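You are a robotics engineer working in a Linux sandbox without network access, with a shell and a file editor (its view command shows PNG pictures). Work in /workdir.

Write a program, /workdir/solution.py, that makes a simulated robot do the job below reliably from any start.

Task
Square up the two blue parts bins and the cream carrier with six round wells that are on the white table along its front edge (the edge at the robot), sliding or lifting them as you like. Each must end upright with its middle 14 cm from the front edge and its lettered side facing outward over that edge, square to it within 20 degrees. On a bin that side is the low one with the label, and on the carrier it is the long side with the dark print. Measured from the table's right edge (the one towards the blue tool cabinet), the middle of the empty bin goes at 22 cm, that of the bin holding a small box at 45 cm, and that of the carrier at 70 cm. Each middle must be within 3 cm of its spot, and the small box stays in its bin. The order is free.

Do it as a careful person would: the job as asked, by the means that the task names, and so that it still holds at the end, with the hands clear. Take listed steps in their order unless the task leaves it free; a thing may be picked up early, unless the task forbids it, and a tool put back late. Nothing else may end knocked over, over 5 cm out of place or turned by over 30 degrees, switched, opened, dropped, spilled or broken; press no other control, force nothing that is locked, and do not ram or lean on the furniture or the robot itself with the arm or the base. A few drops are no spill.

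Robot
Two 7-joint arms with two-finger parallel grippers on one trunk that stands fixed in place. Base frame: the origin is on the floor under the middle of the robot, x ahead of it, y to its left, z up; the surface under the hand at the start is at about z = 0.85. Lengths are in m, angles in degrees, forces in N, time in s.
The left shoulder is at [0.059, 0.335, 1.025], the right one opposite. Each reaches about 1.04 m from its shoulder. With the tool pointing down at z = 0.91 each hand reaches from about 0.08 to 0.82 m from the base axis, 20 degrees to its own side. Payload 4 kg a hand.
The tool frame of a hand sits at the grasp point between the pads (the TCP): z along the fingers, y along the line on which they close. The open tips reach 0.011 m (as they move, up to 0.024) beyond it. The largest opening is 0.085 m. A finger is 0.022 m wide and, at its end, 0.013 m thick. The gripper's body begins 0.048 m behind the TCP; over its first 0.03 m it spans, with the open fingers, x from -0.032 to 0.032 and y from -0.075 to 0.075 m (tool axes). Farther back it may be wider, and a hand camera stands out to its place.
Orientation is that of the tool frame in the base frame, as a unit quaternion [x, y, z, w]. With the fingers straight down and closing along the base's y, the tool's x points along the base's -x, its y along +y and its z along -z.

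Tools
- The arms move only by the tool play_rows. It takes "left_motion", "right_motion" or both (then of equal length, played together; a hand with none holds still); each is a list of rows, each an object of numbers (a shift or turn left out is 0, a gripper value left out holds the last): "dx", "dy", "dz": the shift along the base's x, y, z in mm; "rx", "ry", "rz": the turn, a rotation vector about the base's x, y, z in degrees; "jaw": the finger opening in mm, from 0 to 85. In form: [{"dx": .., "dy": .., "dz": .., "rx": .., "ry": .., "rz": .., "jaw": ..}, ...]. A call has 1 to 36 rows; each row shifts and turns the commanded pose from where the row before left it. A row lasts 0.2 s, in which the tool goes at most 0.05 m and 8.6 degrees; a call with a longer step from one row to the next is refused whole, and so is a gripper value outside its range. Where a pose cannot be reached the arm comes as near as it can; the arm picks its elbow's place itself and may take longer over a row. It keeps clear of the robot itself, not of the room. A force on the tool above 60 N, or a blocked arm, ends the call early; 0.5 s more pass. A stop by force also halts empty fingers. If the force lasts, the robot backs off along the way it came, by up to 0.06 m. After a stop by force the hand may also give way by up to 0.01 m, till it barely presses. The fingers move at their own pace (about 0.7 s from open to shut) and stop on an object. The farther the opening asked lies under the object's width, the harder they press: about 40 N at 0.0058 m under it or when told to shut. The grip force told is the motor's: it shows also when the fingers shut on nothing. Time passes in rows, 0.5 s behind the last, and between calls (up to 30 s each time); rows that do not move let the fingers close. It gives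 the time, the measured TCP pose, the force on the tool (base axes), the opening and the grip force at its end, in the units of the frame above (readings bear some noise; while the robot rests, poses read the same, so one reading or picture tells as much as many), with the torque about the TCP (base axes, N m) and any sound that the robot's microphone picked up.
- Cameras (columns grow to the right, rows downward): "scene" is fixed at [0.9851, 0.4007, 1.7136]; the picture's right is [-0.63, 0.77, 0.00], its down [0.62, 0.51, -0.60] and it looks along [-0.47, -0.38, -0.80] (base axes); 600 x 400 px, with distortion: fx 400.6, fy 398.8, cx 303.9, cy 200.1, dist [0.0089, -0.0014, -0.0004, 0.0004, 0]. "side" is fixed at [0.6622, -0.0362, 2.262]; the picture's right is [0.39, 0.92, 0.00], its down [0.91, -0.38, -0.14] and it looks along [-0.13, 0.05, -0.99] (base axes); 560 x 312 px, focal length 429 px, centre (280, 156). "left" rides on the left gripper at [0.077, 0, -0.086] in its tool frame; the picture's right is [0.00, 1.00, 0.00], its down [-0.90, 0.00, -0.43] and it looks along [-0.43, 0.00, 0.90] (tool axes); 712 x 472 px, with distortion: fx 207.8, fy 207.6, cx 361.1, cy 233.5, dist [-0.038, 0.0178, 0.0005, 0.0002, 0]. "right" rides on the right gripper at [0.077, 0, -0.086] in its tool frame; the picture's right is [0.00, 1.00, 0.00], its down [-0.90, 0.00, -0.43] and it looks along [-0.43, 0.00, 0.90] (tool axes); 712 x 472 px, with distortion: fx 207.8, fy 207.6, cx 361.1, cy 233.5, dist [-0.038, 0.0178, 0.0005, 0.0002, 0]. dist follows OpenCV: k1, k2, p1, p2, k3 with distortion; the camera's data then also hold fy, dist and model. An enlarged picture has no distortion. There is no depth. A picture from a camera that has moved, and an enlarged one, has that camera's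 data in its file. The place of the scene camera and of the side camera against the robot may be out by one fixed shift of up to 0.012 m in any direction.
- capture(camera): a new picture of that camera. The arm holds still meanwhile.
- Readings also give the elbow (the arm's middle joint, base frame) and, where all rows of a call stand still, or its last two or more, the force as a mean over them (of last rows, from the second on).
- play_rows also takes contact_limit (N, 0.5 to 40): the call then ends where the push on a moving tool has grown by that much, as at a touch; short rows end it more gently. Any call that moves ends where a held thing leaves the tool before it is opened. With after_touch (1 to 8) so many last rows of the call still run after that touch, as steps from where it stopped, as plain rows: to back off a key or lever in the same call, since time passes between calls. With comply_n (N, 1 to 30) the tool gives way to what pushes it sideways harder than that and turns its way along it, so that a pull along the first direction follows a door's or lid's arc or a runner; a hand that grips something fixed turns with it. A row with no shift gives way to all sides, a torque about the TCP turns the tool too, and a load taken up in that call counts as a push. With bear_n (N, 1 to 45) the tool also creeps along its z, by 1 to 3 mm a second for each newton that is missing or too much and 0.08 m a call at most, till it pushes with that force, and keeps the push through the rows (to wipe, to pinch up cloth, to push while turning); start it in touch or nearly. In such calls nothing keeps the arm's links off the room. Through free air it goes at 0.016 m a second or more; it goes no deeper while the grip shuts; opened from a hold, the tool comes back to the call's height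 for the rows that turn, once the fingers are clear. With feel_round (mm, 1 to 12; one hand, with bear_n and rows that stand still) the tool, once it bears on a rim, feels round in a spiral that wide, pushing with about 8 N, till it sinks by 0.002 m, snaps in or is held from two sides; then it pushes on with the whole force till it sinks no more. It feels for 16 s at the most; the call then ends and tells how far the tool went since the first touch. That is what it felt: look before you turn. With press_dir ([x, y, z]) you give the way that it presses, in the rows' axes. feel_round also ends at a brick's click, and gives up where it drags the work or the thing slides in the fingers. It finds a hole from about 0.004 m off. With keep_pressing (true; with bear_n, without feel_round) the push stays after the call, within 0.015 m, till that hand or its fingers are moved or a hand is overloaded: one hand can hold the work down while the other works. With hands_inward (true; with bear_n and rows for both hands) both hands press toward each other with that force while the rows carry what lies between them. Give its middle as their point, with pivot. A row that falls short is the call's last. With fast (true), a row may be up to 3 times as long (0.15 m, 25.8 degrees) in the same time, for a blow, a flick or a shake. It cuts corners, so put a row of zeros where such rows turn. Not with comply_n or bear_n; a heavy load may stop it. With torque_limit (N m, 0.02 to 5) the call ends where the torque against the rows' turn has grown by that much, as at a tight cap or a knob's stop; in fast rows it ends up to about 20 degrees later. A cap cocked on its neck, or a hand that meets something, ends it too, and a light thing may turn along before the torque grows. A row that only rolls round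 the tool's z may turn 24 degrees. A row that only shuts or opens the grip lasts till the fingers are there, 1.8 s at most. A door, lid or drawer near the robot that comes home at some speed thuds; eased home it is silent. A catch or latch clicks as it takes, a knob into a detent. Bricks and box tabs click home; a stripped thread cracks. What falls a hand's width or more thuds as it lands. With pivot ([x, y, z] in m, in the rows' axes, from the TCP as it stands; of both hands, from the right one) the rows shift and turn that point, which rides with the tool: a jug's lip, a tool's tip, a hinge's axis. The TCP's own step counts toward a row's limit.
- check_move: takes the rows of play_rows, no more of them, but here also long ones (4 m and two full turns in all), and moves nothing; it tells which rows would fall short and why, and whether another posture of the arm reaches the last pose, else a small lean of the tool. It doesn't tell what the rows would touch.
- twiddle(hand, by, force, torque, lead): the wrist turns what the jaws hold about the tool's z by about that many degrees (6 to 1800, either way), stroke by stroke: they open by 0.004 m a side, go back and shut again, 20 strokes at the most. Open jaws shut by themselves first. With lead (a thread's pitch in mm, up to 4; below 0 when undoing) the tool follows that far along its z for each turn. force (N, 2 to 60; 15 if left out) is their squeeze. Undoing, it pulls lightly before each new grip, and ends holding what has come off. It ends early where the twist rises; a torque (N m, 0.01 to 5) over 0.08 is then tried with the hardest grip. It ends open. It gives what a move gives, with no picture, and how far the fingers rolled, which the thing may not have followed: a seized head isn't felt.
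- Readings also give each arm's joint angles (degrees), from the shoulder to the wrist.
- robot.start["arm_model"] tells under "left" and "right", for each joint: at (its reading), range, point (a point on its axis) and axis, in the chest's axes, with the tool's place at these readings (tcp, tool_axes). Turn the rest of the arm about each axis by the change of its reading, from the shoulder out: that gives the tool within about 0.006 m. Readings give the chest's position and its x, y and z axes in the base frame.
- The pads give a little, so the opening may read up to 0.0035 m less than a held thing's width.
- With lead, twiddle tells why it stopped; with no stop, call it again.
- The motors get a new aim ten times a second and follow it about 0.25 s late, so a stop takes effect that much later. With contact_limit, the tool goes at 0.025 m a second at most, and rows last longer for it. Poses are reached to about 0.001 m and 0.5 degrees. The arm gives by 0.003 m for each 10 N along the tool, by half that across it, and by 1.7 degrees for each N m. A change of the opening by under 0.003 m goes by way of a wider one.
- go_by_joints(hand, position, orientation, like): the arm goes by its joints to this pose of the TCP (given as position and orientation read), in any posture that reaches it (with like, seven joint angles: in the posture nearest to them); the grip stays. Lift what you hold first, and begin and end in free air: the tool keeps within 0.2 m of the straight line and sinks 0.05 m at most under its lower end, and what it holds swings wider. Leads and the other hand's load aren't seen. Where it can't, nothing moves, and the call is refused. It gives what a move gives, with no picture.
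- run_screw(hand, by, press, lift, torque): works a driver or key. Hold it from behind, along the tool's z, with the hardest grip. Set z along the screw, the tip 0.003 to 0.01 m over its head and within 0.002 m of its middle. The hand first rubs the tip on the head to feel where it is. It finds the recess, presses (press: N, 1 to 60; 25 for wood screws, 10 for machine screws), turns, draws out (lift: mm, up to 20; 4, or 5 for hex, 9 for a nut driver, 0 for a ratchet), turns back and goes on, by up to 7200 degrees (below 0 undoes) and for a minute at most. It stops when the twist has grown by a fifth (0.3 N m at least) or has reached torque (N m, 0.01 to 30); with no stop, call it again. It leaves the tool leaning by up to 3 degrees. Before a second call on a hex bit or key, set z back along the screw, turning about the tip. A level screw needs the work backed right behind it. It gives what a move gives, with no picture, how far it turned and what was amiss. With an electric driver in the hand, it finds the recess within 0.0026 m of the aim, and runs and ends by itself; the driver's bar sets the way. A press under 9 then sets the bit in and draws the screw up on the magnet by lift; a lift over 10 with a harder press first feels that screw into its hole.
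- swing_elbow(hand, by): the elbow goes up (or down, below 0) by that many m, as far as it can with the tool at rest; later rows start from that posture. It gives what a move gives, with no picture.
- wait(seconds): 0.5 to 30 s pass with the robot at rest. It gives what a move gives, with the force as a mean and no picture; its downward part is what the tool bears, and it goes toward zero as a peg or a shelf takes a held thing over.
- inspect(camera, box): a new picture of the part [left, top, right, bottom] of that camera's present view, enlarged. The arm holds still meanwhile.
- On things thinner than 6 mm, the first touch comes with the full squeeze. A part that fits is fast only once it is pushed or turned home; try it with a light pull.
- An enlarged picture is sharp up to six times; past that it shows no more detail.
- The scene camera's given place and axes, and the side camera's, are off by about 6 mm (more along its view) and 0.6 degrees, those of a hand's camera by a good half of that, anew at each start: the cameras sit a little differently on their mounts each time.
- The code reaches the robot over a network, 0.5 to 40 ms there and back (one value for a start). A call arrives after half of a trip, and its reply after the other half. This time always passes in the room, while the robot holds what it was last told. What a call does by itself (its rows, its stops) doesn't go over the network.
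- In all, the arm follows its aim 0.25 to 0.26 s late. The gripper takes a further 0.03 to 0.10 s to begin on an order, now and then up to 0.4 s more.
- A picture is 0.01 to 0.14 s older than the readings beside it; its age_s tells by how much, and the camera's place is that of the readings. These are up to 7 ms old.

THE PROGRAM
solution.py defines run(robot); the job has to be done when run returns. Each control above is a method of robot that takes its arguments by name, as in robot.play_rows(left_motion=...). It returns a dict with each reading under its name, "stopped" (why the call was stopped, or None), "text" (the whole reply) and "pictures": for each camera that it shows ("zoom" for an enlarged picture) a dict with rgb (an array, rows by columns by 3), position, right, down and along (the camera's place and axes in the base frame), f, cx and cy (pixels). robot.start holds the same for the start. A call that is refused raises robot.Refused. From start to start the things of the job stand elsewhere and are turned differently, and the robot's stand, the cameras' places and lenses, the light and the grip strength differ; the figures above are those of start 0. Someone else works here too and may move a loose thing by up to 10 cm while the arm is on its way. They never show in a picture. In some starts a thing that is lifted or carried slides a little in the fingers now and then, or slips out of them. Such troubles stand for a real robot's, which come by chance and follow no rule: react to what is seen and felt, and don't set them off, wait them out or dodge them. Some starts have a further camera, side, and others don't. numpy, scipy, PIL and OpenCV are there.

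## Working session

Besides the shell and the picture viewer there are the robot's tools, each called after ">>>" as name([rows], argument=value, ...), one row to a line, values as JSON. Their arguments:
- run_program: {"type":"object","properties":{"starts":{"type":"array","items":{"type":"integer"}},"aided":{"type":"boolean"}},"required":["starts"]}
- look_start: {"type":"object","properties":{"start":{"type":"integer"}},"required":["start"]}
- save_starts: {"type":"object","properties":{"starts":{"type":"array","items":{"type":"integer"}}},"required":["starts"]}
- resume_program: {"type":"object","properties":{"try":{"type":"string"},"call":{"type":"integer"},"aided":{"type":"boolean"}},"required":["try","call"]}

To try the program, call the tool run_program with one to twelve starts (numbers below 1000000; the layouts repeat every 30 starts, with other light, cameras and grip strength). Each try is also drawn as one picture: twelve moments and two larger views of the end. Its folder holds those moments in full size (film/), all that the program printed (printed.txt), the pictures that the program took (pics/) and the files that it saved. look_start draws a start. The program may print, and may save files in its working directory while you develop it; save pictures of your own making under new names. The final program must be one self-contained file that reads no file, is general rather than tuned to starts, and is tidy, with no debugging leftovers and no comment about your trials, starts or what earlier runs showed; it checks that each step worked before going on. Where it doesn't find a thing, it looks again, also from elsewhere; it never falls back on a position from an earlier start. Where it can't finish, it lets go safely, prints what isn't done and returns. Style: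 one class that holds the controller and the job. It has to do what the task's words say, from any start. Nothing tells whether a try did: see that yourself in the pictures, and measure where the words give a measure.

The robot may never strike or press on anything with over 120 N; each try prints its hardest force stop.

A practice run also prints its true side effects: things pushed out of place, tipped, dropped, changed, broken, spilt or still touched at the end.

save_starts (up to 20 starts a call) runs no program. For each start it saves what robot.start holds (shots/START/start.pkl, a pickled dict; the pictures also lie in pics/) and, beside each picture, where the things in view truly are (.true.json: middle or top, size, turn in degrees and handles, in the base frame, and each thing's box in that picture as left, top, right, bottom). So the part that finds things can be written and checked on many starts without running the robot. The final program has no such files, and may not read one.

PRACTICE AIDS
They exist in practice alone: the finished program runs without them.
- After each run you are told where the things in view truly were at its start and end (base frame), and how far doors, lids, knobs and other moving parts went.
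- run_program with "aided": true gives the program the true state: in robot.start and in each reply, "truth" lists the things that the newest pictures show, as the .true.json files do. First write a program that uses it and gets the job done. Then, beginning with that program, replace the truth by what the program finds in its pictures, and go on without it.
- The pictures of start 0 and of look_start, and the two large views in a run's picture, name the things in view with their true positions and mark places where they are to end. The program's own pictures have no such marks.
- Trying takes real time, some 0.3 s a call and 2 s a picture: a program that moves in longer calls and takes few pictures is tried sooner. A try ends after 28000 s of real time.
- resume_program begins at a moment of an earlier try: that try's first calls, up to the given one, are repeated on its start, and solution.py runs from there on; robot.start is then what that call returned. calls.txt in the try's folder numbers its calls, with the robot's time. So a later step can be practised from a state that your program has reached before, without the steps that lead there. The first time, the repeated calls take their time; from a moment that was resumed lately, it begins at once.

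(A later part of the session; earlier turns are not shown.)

View /workdir/runs/015_start123/film.png

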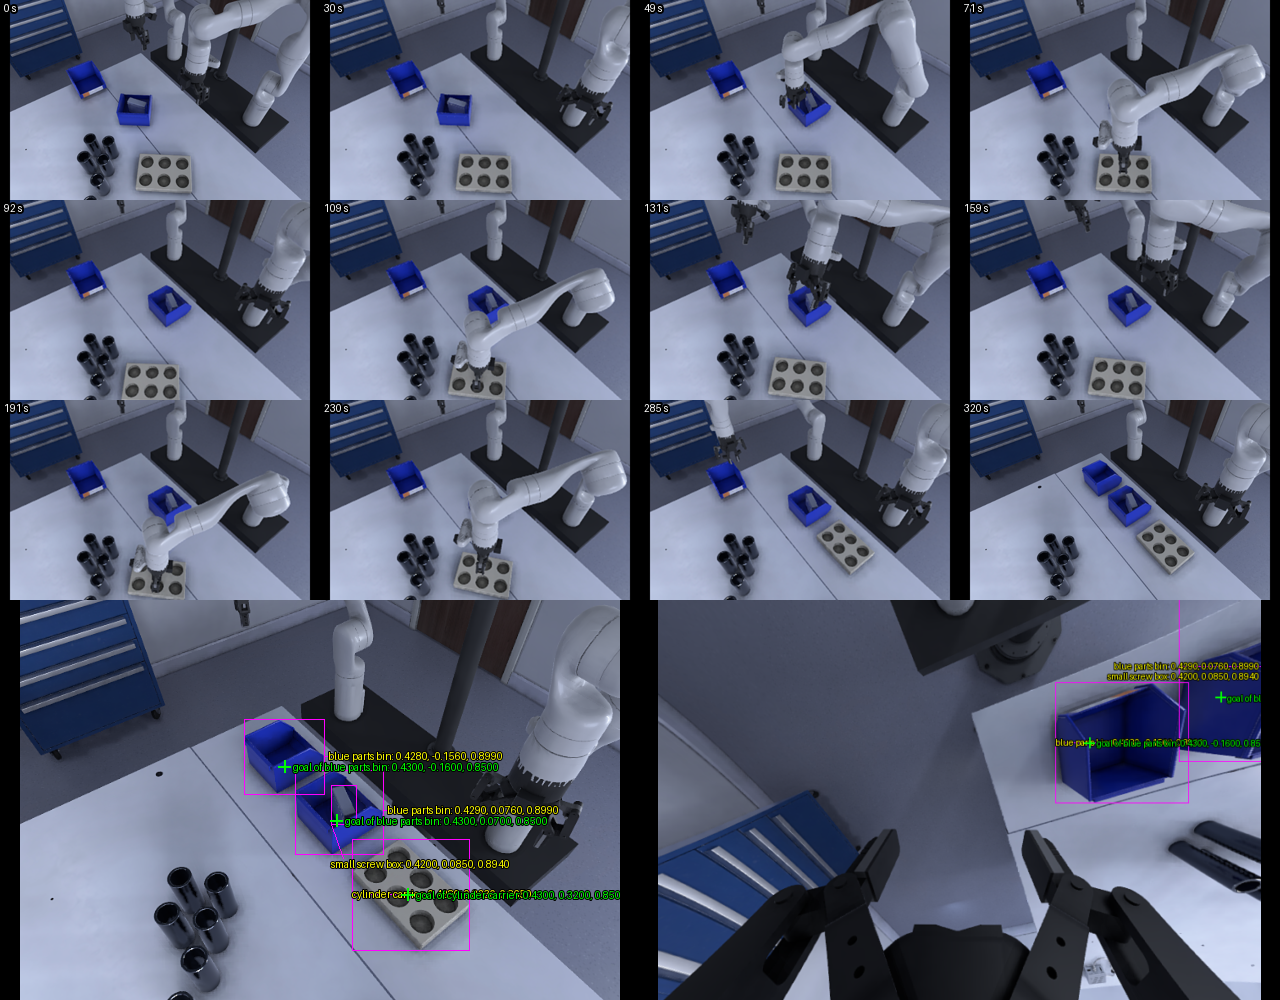

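```bash
cd /workdir && ls runs/015_start114 runs/015_start114/film; ls runs/015_start114/pics | tail -8; cat dev/m2.py; grep -n "" runs/015_start123/calls.txt | cut -c1-200 | sed -n 60,130p
```

```text
runs/015_start114:
calls.txt
film
film.png
pics
printed.txt
solution.py

runs/015_start114/film:
00_0s.png
01_21s.png
02_42s.png
03_54s.png
04_73s.png
05_88s.png
06_106s.png
07_119s.png
08_146s.png
09_167s.png
10_202s.png
11_212s.png
144_left.json
144_left.png
145_right.json
145_right.png
147_left.json
147_left.png
148_right.json
148_right.png
import sys,cv2,numpy as np
out=sys.argv[1]; n=int(sys.argv[2]); ims=[cv2.imread(f) for f in sys.argv[3:]]
H=max(i.shape[0] for i in ims); W=max(i.shape[1] for i in ims)
ims=[cv2.copyMakeBorder(i,0,H-i.shape[0],0,W-i.shape[1],cv2.BORDER_CONSTANT) for i in ims]
for i,f in zip(ims,sys.argv[3:]): cv2.putText(i,f.split('/')[-1],(5,18),0,0.55,(0,255,255),1)
while len(ims)%n: ims.append(ims[0]*0)
cv2.imwrite(out,np.vstack([np.hstack(ims[i:i+n]) for i in range(0,len(ims),n)]))
60:60 104.7 s play_rows
61:61 106.0 s play_rows
62:62 107.0 s play_rows
63:63 109.2 s play_rows
64:64 110.7 s play_rows
65:65 113.5 s play_rows
66:66 117.4 s play_rows
67:67 117.4 s capture
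68:68 117.5 s capture
69:69 119.1 s play_rows
70:70 119.1 s capture
71:71 119.2 s capture
72:72 123.8 s play_rows
73:73 123.8 s check_move
74:74 126.2 s play_rows
75:75 126.3 s capture
76:76 126.4 s inspect
77:77 129.1 s play_rows
78:78 129.1 s capture
79:79 129.2 s capture
80:80 130.8 s play_rows
81:81 130.8 s capture
82:82 130.9 s capture
83:83 135.6 s play_rows
84:84 136.1 s check_move
85:85 139.8 s play_rows
86:86 139.8 s capture
87:87 140.8 s play_rows
88:88 146.6 s play_rows
89:89 146.7 s capture
90:90 148.1 s play_rows
91:91 149.5 s play_rows
92:92 152.0 s play_rows
93:93 154.5 s play_rows
94:94 155.4 s play_rows
95:95 159.4 s play_rows
96:96 159.4 s capture
97:97 159.6 s capture
98:98 161.2 s play_rows
99:99 161.2 s capture
100:100 161.3 s capture
101:101 167.1 s play_rows
102:102 167.2 s check_move
103:103 169.6 s play_rows
104:104 169.6 s capture
105:105 169.8 s inspect
106:106 171.7 s play_rows
107:107 171.7 s capture
108:108 171.8 s capture
109:109 173.4 s play_rows
110:110 173.4 s capture
111:111 173.5 s capture
112:112 180.0 s play_rows
113:113 180.8 s check_move
114:114 184.5 s play_rows
115:115 184.5 s capture
116:116 185.5 s play_rows
117:117 191.3 s play_rows
118:118 191.3 s capture
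119:119 192.8 s play_rows
120:120 194.2 s play_rows
121:121 196.8 s play_rows
122:122 198.3 s play_rows
123:123 200.9 s play_rows
124:124 204.6 s play_rows
125:125 204.6 s capture
126:126 204.7 s capture
127:127 206.3 s play_rows
128:128 206.3 s capture
129:129 206.4 s capture
130:130 212.3 s play_rows
```

```bash
cd /workdir && cat > dev/ends.py <<'E'
import sys,glob,cv2,numpy as np,os
out=sys.argv[1]; tiles=[]
for d in sys.argv[2:]:
    L=sorted(glob.glob(d+'/pics/*_left.png'))[-1]; R=sorted(glob.glob(d+'/pics/*_right.png'))[-1]
    Z=sorted(glob.glob(d+'/pics/*zoom*.png'))
    l=cv2.imread(L)[20:300,150:560]; r=cv2.imread(R)[20:300,200:610]
    z=cv2.imread(Z[-1]); z=cv2.resize(z,(410,int(410*z.shape[0]/z.shape[1])))[:280]; z=cv2.copyMakeBorder(z,0,280-z.shape[0],0,0,0)
    t=np.hstack([r,l,z]); t=cv2.resize(t,None,fx=0.7,fy=0.7,interpolation=cv2.INTER_AREA)
    cv2.putText(t,d.split('start')[-1],(5,18),0,0.6,(0,255,255),2); tiles.append(t)
while len(tiles)%2: tiles.append(tiles[0]*0)
cv2.imwrite(out,np.vstack([np.hstack(tiles[i:i+2]) for i in range(0,len(tiles),2)]))
E
python dev/ends.py dev/ends015.png runs/015_start*
```

```text
(no output)
```

View /workdir/dev/ends015.png

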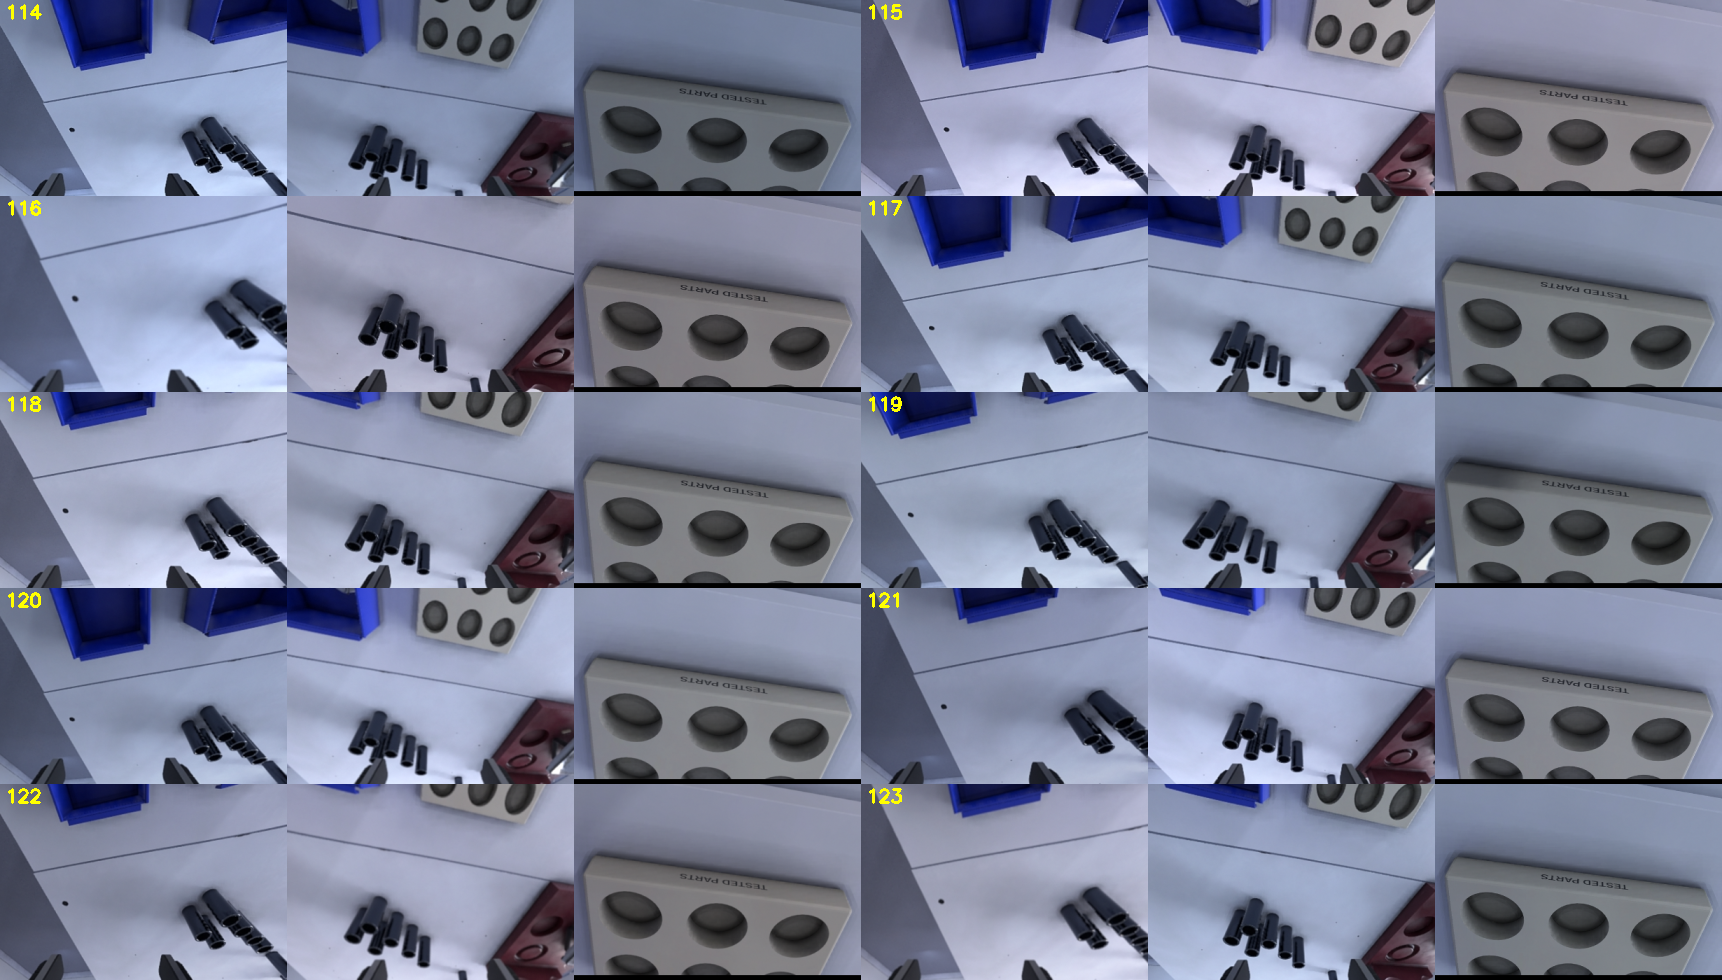

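```bash
cd /workdir && cat > dev/ends.py <<'E'
import sys,glob,cv2,numpy as np,os
out=sys.argv[1]; tiles=[]
for d in sys.argv[2:]:
    L=sorted(glob.glob(d+'/pics/*_left.png'))[-2]; R=sorted(glob.glob(d+'/pics/*_right.png'))[-2]
    Z=sorted(glob.glob(d+'/pics/*zoom*.png'))
    l=cv2.imread(L)[0:280,100:510]; r=cv2.imread(R)[0:280,230:640]
    z=cv2.imread(Z[-1]); z=cv2.resize(z,(410,int(410*z.shape[0]/z.shape[1])))[:280]; z=cv2.copyMakeBorder(z,0,280-z.shape[0],0,0,0)
    t=np.hstack([r,l,z]); t=cv2.resize(t,None,fx=0.7,fy=0.7,interpolation=cv2.INTER_AREA)
    cv2.putText(t,d.split('start')[-1],(5,18),0,0.6,(0,255,255),2); tiles.append(t)
while len(tiles)%2: tiles.append(tiles[0]*0)
cv2.imwrite(out,np.vstack([np.hstack(tiles[i:i+2]) for i in range(0,len(tiles),2)]))
E
python dev/ends.py dev/ends015b.png runs/015_start*
```

```text
(no output)
```

View /workdir/dev/ends015b.png

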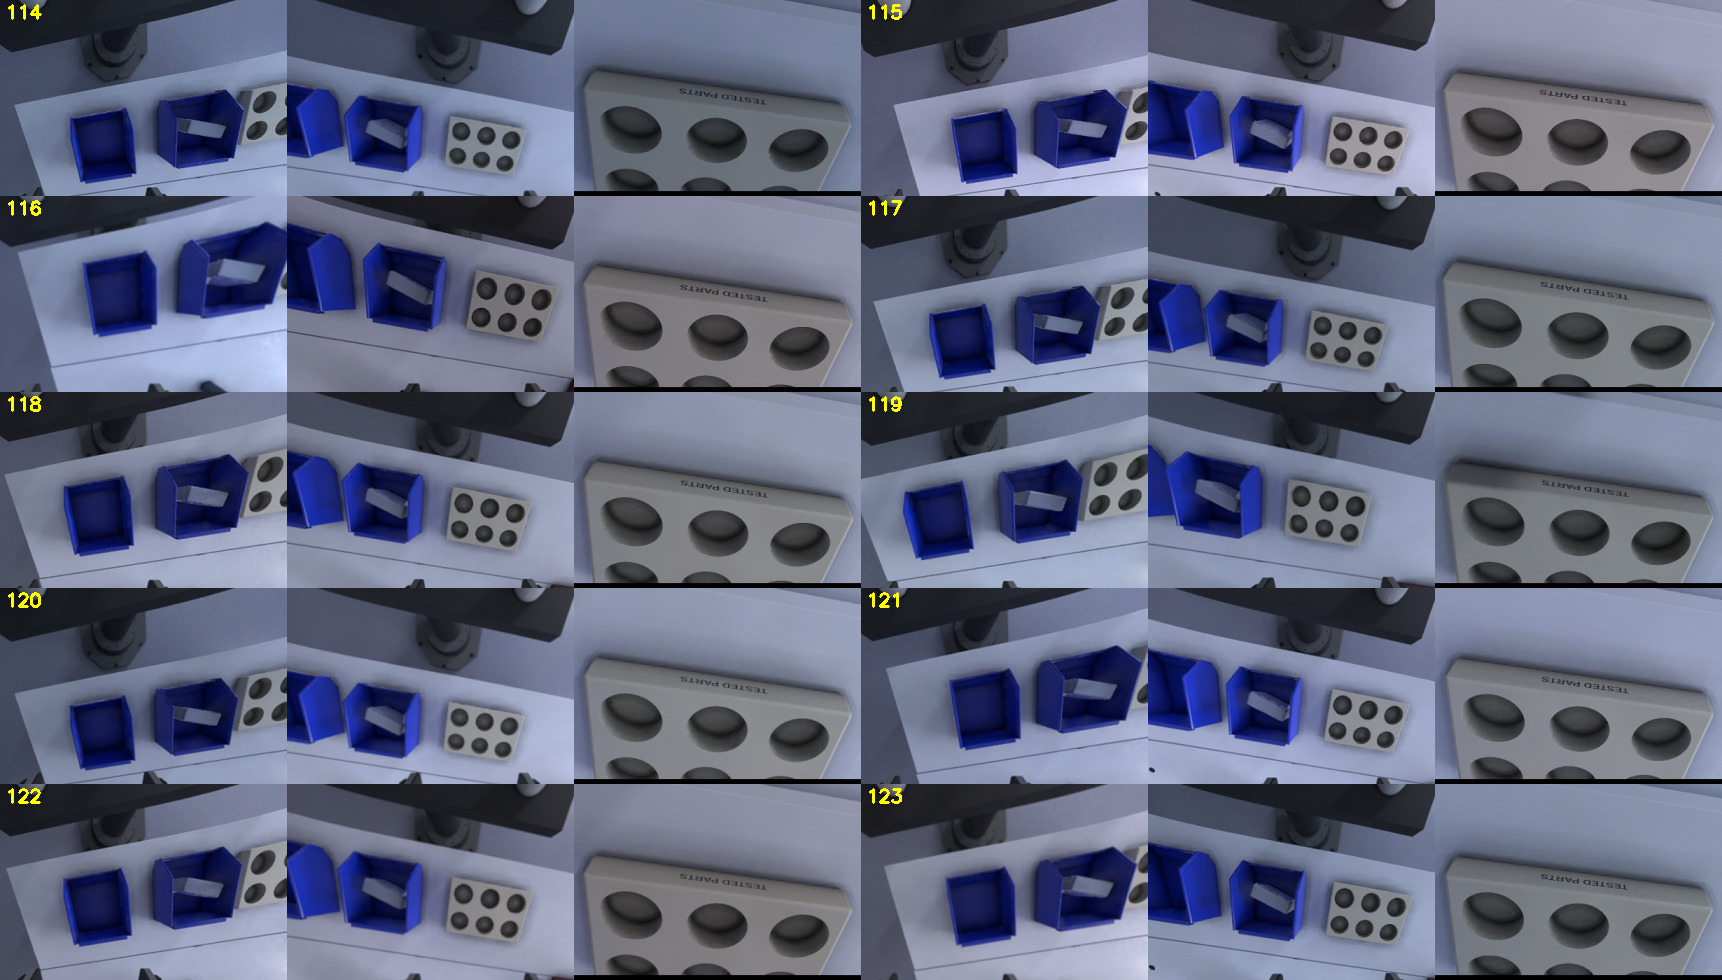

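>>> run_program(starts=[3004,6005,9006,12007,15008,18009,21010,24011,27012,30013])

```text
start 3004: the program ran to its end; ended at 194 s after 107 calls; force stops 0; side effects: none; picture: runs/016_start3004/film.png
truly, at the start (base frame, m): blue parts bin middle [0.564, -0.105, 0.899], turned -40.0 degrees; white table top [1.002, 0.208, 0.85], turned -90.0 degrees; blue parts bin middle [0.607, -0.384, 0.899], turned 125.0 degrees; cylinder carrier middle [0.664, 0.297, 0.865], turned -40.0 degrees; small screw box middle [0.555, -0.103, 0.894], turned -58.0 degrees
truly, at the end (base frame, m): blue parts bin middle [0.429, -0.03, 0.899], turned -90.0 degrees; white table top [1.002, 0.208, 0.85], turned -90.0 degrees; blue parts bin middle [0.432, -0.26, 0.899], turned -90.0 degrees; cylinder carrier middle [0.429, 0.219, 0.865], turned -90.0 degrees; emergency stop button middle [0.637, 0.636, 0.995], slid to 0.0 (shut 0.0, open 0.005)
truly, parts that move: emergency stop button slides from 0 (shut) to 5 (open) mm: 0 at the start, 0 to 0 on the way, 0 at the end; loose back film margin turns from -100 (shut) to 100 (open) degrees: -0 at the start, -0 to -0 on the way, -0 at the end; loose front film margin turns from -100 (shut) to 100 (open) degrees: 0.1 at the start, 0.1 to 0.1 on the way, 0.1 at the end
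The empty bin is not where it was seen; looking again.
Done: the bin with the box is 13.8 cm from the front edge and 45.0 cm from the right edge, turned 0.4 deg.
Done: the empty bin is 14.1 cm from the front edge and 21.9 cm from the right edge, turned -0.3 deg.
Done: the carrier is 13.9 cm from the front edge and 69.6 cm from the right edge, turned 0.4 deg.

start 6005: the program ran to its end; ended at 154 s after 89 calls; force stops 0; side effects: none; picture: runs/016_start6005/film.png
truly, at the start (base frame, m): blue parts bin middle [0.614, -0.005, 0.899], turned -40.0 degrees; white table top [1.052, 0.308, 0.85], turned -90.0 degrees; blue parts bin middle [0.675, -0.213, 0.899], turned 177.0 degrees; cylinder carrier middle [0.712, 0.426, 0.865], turned -40.0 degrees; small screw box middle [0.605, -0.003, 0.894], turned -58.0 degrees
truly, at the end (base frame, m): blue parts bin middle [0.478, 0.069, 0.899], turned -90.0 degrees; white table top [1.052, 0.308, 0.85], turned -90.0 degrees; blue parts bin middle [0.478, -0.157, 0.899], turned -90.0 degrees; cylinder carrier middle [0.478, 0.32, 0.865], turned -90.0 degrees; small screw box middle [0.473, 0.077, 0.894], turned -108.0 degrees
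truly, parts that move: emergency stop button slides from 0 (shut) to 5 (open) mm: 0 at the start, 0 to 0 on the way, 0 at the end; loose front film margin turns from -100 (shut) to 100 (open) degrees: 0.1 at the start, 0.1 to 0.1 on the way, 0.1 at the end; loose back film margin turns from -100 (shut) to 100 (open) degrees: -0 at the start, -0 to -0 on the way, -0 at the end
Done: the bin with the box is 13.5 cm from the front edge and 44.6 cm from the right edge, turned 0.2 deg.
Done: the empty bin is 13.7 cm from the front edge and 22.1 cm from the right edge, turned -0.9 deg.
Done: the carrier is 13.8 cm from the front edge and 69.9 cm from the right edge, turned -0.2 deg.

start 9006: the program ran to its end; ended at 151 s after 91 calls; force stops 0; side effects: none; picture: runs/016_start9006/film.png
truly, at the start (base frame, m): blue parts bin middle [0.564, -0.005, 0.899], turned -40.0 degrees; white table top [1.003, 0.307, 0.85], turned -90.0 degrees; blue parts bin middle [0.656, -0.218, 0.899], turned -80.0 degrees; cylinder carrier middle [0.598, 0.363, 0.865], turned -40.0 degrees; small screw box middle [0.555, -0.003, 0.894], turned -58.0 degrees; black cylinder middle [0.76, 0.117, 0.909], turned 21.0 degrees
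truly, at the end (base frame, m): blue parts bin middle [0.428, 0.073, 0.899], turned -90.0 degrees; white table top [1.003, 0.307, 0.85], turned -90.0 degrees; blue parts bin middle [0.426, -0.161, 0.899], turned -90.0 degrees; cylinder carrier middle [0.427, 0.32, 0.865], turned -90.0 degrees; small screw box middle [0.424, 0.081, 0.894], turned -108.0 degrees
truly, parts that move: emergency stop button slides from 0 (shut) to 5 (open) mm: 0 at the start, 0 to 0 on the way, 0 at the end; loose back film margin turns from -100 (shut) to 100 (open) degrees: -0 at the start, -0 to -0 on the way, -0 at the end; loose front film margin turns from -100 (shut) to 100 (open) degrees: 0.1 at the start, 0.1 to 0.1 on the way, 0.1 at the end
Done: the bin with the box is 13.8 cm from the front edge and 45.1 cm from the right edge, turned 0.4 deg.
Done: the empty bin is 13.6 cm from the front edge and 21.7 cm from the right edge, turned -0.8 deg.
Done: the carrier is 13.6 cm from the front edge and 69.7 cm from the right edge, turned -0.4 deg.

start 12007: the program ran to its end; ended at 150 s after 89 calls; force stops 0; side effects: none; picture: runs/016_start12007/film.png
truly, at the start (base frame, m): blue parts bin middle [0.614, -0.105, 0.899], turned -40.0 degrees; blue parts bin middle [0.646, -0.366, 0.899], turned -33.0 degrees; cylinder carrier middle [0.638, 0.335, 0.865], turned -40.0 degrees; small screw box middle [0.605, -0.103, 0.894], turned -58.0 degrees; black cylinder middle [0.81, 0.017, 0.909], turned 21.0 degrees
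truly, at the end (base frame, m): blue parts bin middle [0.477, -0.024, 0.899], turned -90.0 degrees; white table top [1.053, 0.207, 0.85], turned -90.0 degrees; blue parts bin middle [0.479, -0.257, 0.899], turned -90.0 degrees; cylinder carrier middle [0.479, 0.227, 0.865], turned -90.0 degrees; emergency stop button middle [0.687, 0.636, 0.995], slid to 0.0 (shut 0.0, open 0.005)
truly, parts that move: emergency stop button slides from 0 (shut) to 5 (open) mm: 0 at the start, 0 to 0 on the way, 0 at the end; loose back film margin turns from -100 (shut) to 100 (open) degrees: -0 at the start, -0 to -0 on the way, -0 at the end; loose front film margin turns from -100 (shut) to 100 (open) degrees: 0.1 at the start, 0.1 to 0.1 on the way, 0.1 at the end
Done: the bin with the box is 13.7 cm from the front edge and 45.2 cm from the right edge, turned -0.8 deg.
Done: the empty bin is 13.8 cm from the front edge and 22.0 cm from the right edge, turned 1.0 deg.
Done: the carrier is 13.9 cm from the front edge and 70.2 cm from the right edge, turned -0.1 deg.

start 15008: the program ran to its end; ended at 185 s after 104 calls; force stops 0; side effects: none; picture: runs/016_start15008/film.png
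truly, at the start (base frame, m): blue parts bin middle [0.564, -0.055, 0.899], turned -40.0 degrees; white table top [1.002, 0.258, 0.85], turned -90.0 degrees; blue parts bin middle [0.641, -0.279, 0.899], turned -129.0 degrees; cylinder carrier middle [0.634, 0.377, 0.865], turned -40.0 degrees; small screw box middle [0.555, -0.053, 0.894], turned -58.0 degrees; black cylinder middle [0.76, 0.067, 0.909], turned 21.0 degrees
truly, at the end (base frame, m): blue parts bin middle [0.431, 0.023, 0.899], turned -90.0 degrees; white table top [1.002, 0.258, 0.85], turned -90.0 degrees; blue parts bin middle [0.43, -0.207, 0.899], turned -90.0 degrees; cylinder carrier middle [0.423, 0.273, 0.865], turned -89.0 degrees; emergency stop button middle [0.637, 0.686, 0.995], slid to 0.0 (shut 0.0, open 0.005)
truly, parts that move: emergency stop button slides from 0 (shut) to 5 (open) mm: 0 at the start, 0 to 0 on the way, 0 at the end; loose back film margin turns from -100 (shut) to 100 (open) degrees: -0 at the start, -0 to -0 on the way, -0 at the end; loose front film margin turns from -100 (shut) to 100 (open) degrees: 0.1 at the start, 0.1 to 0.1 on the way, 0.1 at the end
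The empty bin is not where it was seen; looking again.
Done: the bin with the box is 14.2 cm from the front edge and 45.0 cm from the right edge, turned 1.2 deg.
Done: the empty bin is 14.2 cm from the front edge and 22.1 cm from the right edge, turned -0.3 deg.
Done: the carrier is 13.5 cm from the front edge and 70.0 cm from the right edge, turned 0.3 deg.

start 18009: the program ran to its end; ended at 182 s after 104 calls; force stops 0; side effects: none; picture: runs/016_start18009/film.png
truly, at the start (base frame, m): blue parts bin middle [0.514, -0.055, 0.899], turned -40.0 degrees; white table top [0.953, 0.257, 0.85], turned -90.0 degrees; blue parts bin middle [0.561, -0.277, 0.899], turned -66.0 degrees; cylinder carrier middle [0.562, 0.371, 0.865], turned -40.0 degrees; small screw box middle [0.505, -0.053, 0.894], turned -58.0 degrees; black cylinder middle [0.71, 0.067, 0.909], turned 21.0 degrees; black cylinder middle [0.761, 0.014, 0.909], turned 58.0 degrees; black cylinder middle [0.76, 0.12, 0.909], turned -16.0 degrees
truly, at the end (base frame, m): blue parts bin middle [0.378, 0.027, 0.899], turned -90.0 degrees; white table top [0.953, 0.257, 0.85], turned -90.0 degrees; blue parts bin middle [0.38, -0.205, 0.899], turned -89.0 degrees; cylinder carrier middle [0.378, 0.277, 0.865], turned -89.0 degrees; emergency stop button middle [0.587, 0.686, 0.995], slid to 0.0 (shut 0.0, open 0.005); small screw box middle [0.373, 0.036, 0.894], turned -108.0 degrees; loose back film margin middle [0.723, 0.651, 1.019], turned to -0.0 degrees (shut -100.0, open 100.0)
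truly, parts that move: emergency stop button slides from 0 (shut) to 5 (open) mm: 0 at the start, 0 to 0 on the way, 0 at the end; loose back film margin turns from -100 (shut) to 100 (open) degrees: -0 at the start, -0 to -0 on the way, -0 at the end; loose front film margin turns from -100 (shut) to 100 (open) degrees: 0.1 at the start, 0.1 to 0.1 on the way, 0.1 at the end
The fingers could not get round the carrier.
Done: the bin with the box is 14.0 cm from the front edge and 45.3 cm from the right edge, turned -0.2 deg.
Done: the empty bin is 13.9 cm from the front edge and 22.2 cm from the right edge, turned 1.3 deg.
Done: the carrier is 14.0 cm from the front edge and 70.3 cm from the right edge, turned 1.3 deg.

start 21010: the program ran to its end; ended at 175 s after 101 calls; force stops 0; side effects: none; picture: runs/016_start21010/film.png
truly, at the start (base frame, m): blue parts bin middle [0.564, -0.055, 0.899], turned -40.0 degrees; white table top [1.003, 0.257, 0.85], turned -90.0 degrees; blue parts bin middle [0.625, -0.33, 0.899], turned -29.0 degrees; cylinder carrier middle [0.642, 0.258, 0.865], turned -40.0 degrees; small screw box middle [0.555, -0.053, 0.894], turned -58.0 degrees; black cylinder middle [0.76, 0.067, 0.909], turned 21.0 degrees; black cylinder middle [0.811, 0.014, 0.909], turned 58.0 degrees
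truly, at the end (base frame, m): blue parts bin middle [0.428, 0.023, 0.899], turned -90.0 degrees; white table top [1.003, 0.257, 0.85], turned -90.0 degrees; blue parts bin middle [0.429, -0.208, 0.899], turned -90.0 degrees; cylinder carrier middle [0.429, 0.268, 0.865], turned -90.0 degrees; emergency stop button middle [0.637, 0.686, 0.995], slid to 0.0 (shut 0.0, open 0.005)
truly, parts that move: emergency stop button slides from 0 (shut) to 5 (open) mm: 0 at the start, 0 to 0 on the way, 0 at the end; loose back film margin turns from -100 (shut) to 100 (open) degrees: -0 at the start, -0 to -0 on the way, -0 at the end
The empty bin is not where it was seen; looking again.
Done: the bin with the box is 13.7 cm from the front edge and 45.1 cm from the right edge, turned 0.0 deg.
Done: the empty bin is 13.7 cm from the front edge and 22.1 cm from the right edge, turned 0.4 deg.
Done: the carrier is 13.9 cm from the front edge and 69.3 cm from the right edge, turned 0.0 deg.

start 24011: the program ran to its end; ended at 161 s after 90 calls; force stops 0; side effects: none; picture: runs/016_start24011/film.png
truly, at the start (base frame, m): blue parts bin middle [0.564, -0.055, 0.899], turned -40.0 degrees; blue parts bin middle [0.665, -0.303, 0.899], turned 72.0 degrees; cylinder carrier middle [0.602, 0.392, 0.865], turned -40.0 degrees; small screw box middle [0.555, -0.053, 0.894], turned -58.0 degrees; black cylinder middle [0.76, 0.067, 0.909], turned 21.0 degrees; black cylinder middle [0.81, 0.12, 0.909], turned -16.0 degrees
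truly, at the end (base frame, m): blue parts bin middle [0.428, 0.025, 0.899], turned -91.0 degrees; white table top [1.002, 0.258, 0.85], turned -90.0 degrees; blue parts bin middle [0.43, -0.209, 0.899], turned -89.0 degrees; cylinder carrier middle [0.428, 0.271, 0.865], turned -90.0 degrees; emergency stop button middle [0.637, 0.686, 0.995], slid to 0.0 (shut 0.0, open 0.005)
truly, parts that move: emergency stop button slides from 0 (shut) to 5 (open) mm: 0 at the start, 0 to 0 on the way, 0 at the end; loose back film margin turns from -100 (shut) to 100 (open) degrees: -0 at the start, -0 to -0 on the way, -0 at the end; loose front film margin turns from -100 (shut) to 100 (open) degrees: 0.1 at the start, 0.1 to 0.1 on the way, 0.1 at the end
Done: the bin with the box is 13.9 cm from the front edge and 45.4 cm from the right edge, turned -0.8 deg.
Done: the empty bin is 13.9 cm from the front edge and 22.0 cm from the right edge, turned 0.8 deg.
Done: the carrier is 13.9 cm from the front edge and 69.8 cm from the right edge, turned 0.2 deg.

start 27012: the program ran to its end; ended at 188 s after 103 calls; force stops 0; side effects: none; picture: runs/016_start27012/film.png
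truly, at the start (base frame, m): blue parts bin middle [0.564, -0.005, 0.899], turned -40.0 degrees; white table top [1.003, 0.307, 0.85], turned -90.0 degrees; blue parts bin middle [0.662, -0.271, 0.899], turned 97.0 degrees; cylinder carrier middle [0.623, 0.377, 0.865], turned -40.0 degrees; small screw box middle [0.555, -0.003, 0.894], turned -58.0 degrees
truly, at the end (base frame, m): blue parts bin middle [0.425, 0.074, 0.899], turned -89.0 degrees; white table top [1.003, 0.307, 0.85], turned -90.0 degrees; blue parts bin middle [0.428, -0.158, 0.899], turned -90.0 degrees; cylinder carrier middle [0.428, 0.322, 0.865], turned -90.0 degrees; small screw box middle [0.421, 0.083, 0.894], turned -108.0 degrees; emergency stop button middle [0.637, 0.736, 0.995], slid to 0.0 (shut 0.0, open 0.005)
truly, parts that move: emergency stop button slides from 0 (shut) to 5 (open) mm: 0 at the start, 0 to 0 on the way, 0 at the end; loose back film margin turns from -100 (shut) to 100 (open) degrees: -0 at the start, -0 to -0 on the way, -0 at the end; loose front film margin turns from -100 (shut) to 100 (open) degrees: 0.1 at the start, 0.1 to 0.1 on the way, 0.1 at the end
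The fingers could not get round the carrier.
Done: the bin with the box is 13.4 cm from the front edge and 45.2 cm from the right edge, turned 0.0 deg.
Done: the empty bin is 13.7 cm from the front edge and 22.0 cm from the right edge, turned 0.0 deg.
Done: the carrier is 13.8 cm from the front edge and 69.9 cm from the right edge, turned -0.1 deg.

start 30013: the program ran to its end; ended at 198 s after 117 calls; force stops 0; side effects: none; picture: runs/016_start30013/film.png
truly, at the start (base frame, m): blue parts bin middle [0.614, -0.005, 0.899], turned -40.0 degrees; white table top [1.053, 0.307, 0.85], turned -90.0 degrees; blue parts bin middle [0.721, -0.232, 0.899], turned 118.0 degrees; cylinder carrier middle [0.707, 0.344, 0.865], turned -40.0 degrees; small screw box middle [0.605, -0.003, 0.894], turned -58.0 degrees
truly, at the end (base frame, m): blue parts bin middle [0.478, 0.068, 0.899], turned -90.0 degrees; white table top [1.053, 0.307, 0.85], turned -90.0 degrees; blue parts bin middle [0.48, -0.158, 0.899], turned -90.0 degrees; cylinder carrier middle [0.479, 0.321, 0.865], turned -90.0 degrees; small screw box middle [0.473, 0.077, 0.894], turned -108.0 degrees
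truly, parts that move: emergency stop button slides from 0 (shut) to 5 (open) mm: 0 at the start, 0 to 0 on the way, 0 at the end; loose back film margin turns from -100 (shut) to 100 (open) degrees: -0 at the start, -0 to -0 on the way, -0 at the end
The carrier slipped or met something on the way.
Done: the bin with the box is 13.7 cm from the front edge and 44.5 cm from the right edge, turned 0.7 deg.
Done: the empty bin is 13.9 cm from the front edge and 21.9 cm from the right edge, turned 0.3 deg.
Done: the carrier is 13.9 cm from the front edge and 69.7 cm from the right edge, turned 0.2 deg.
```

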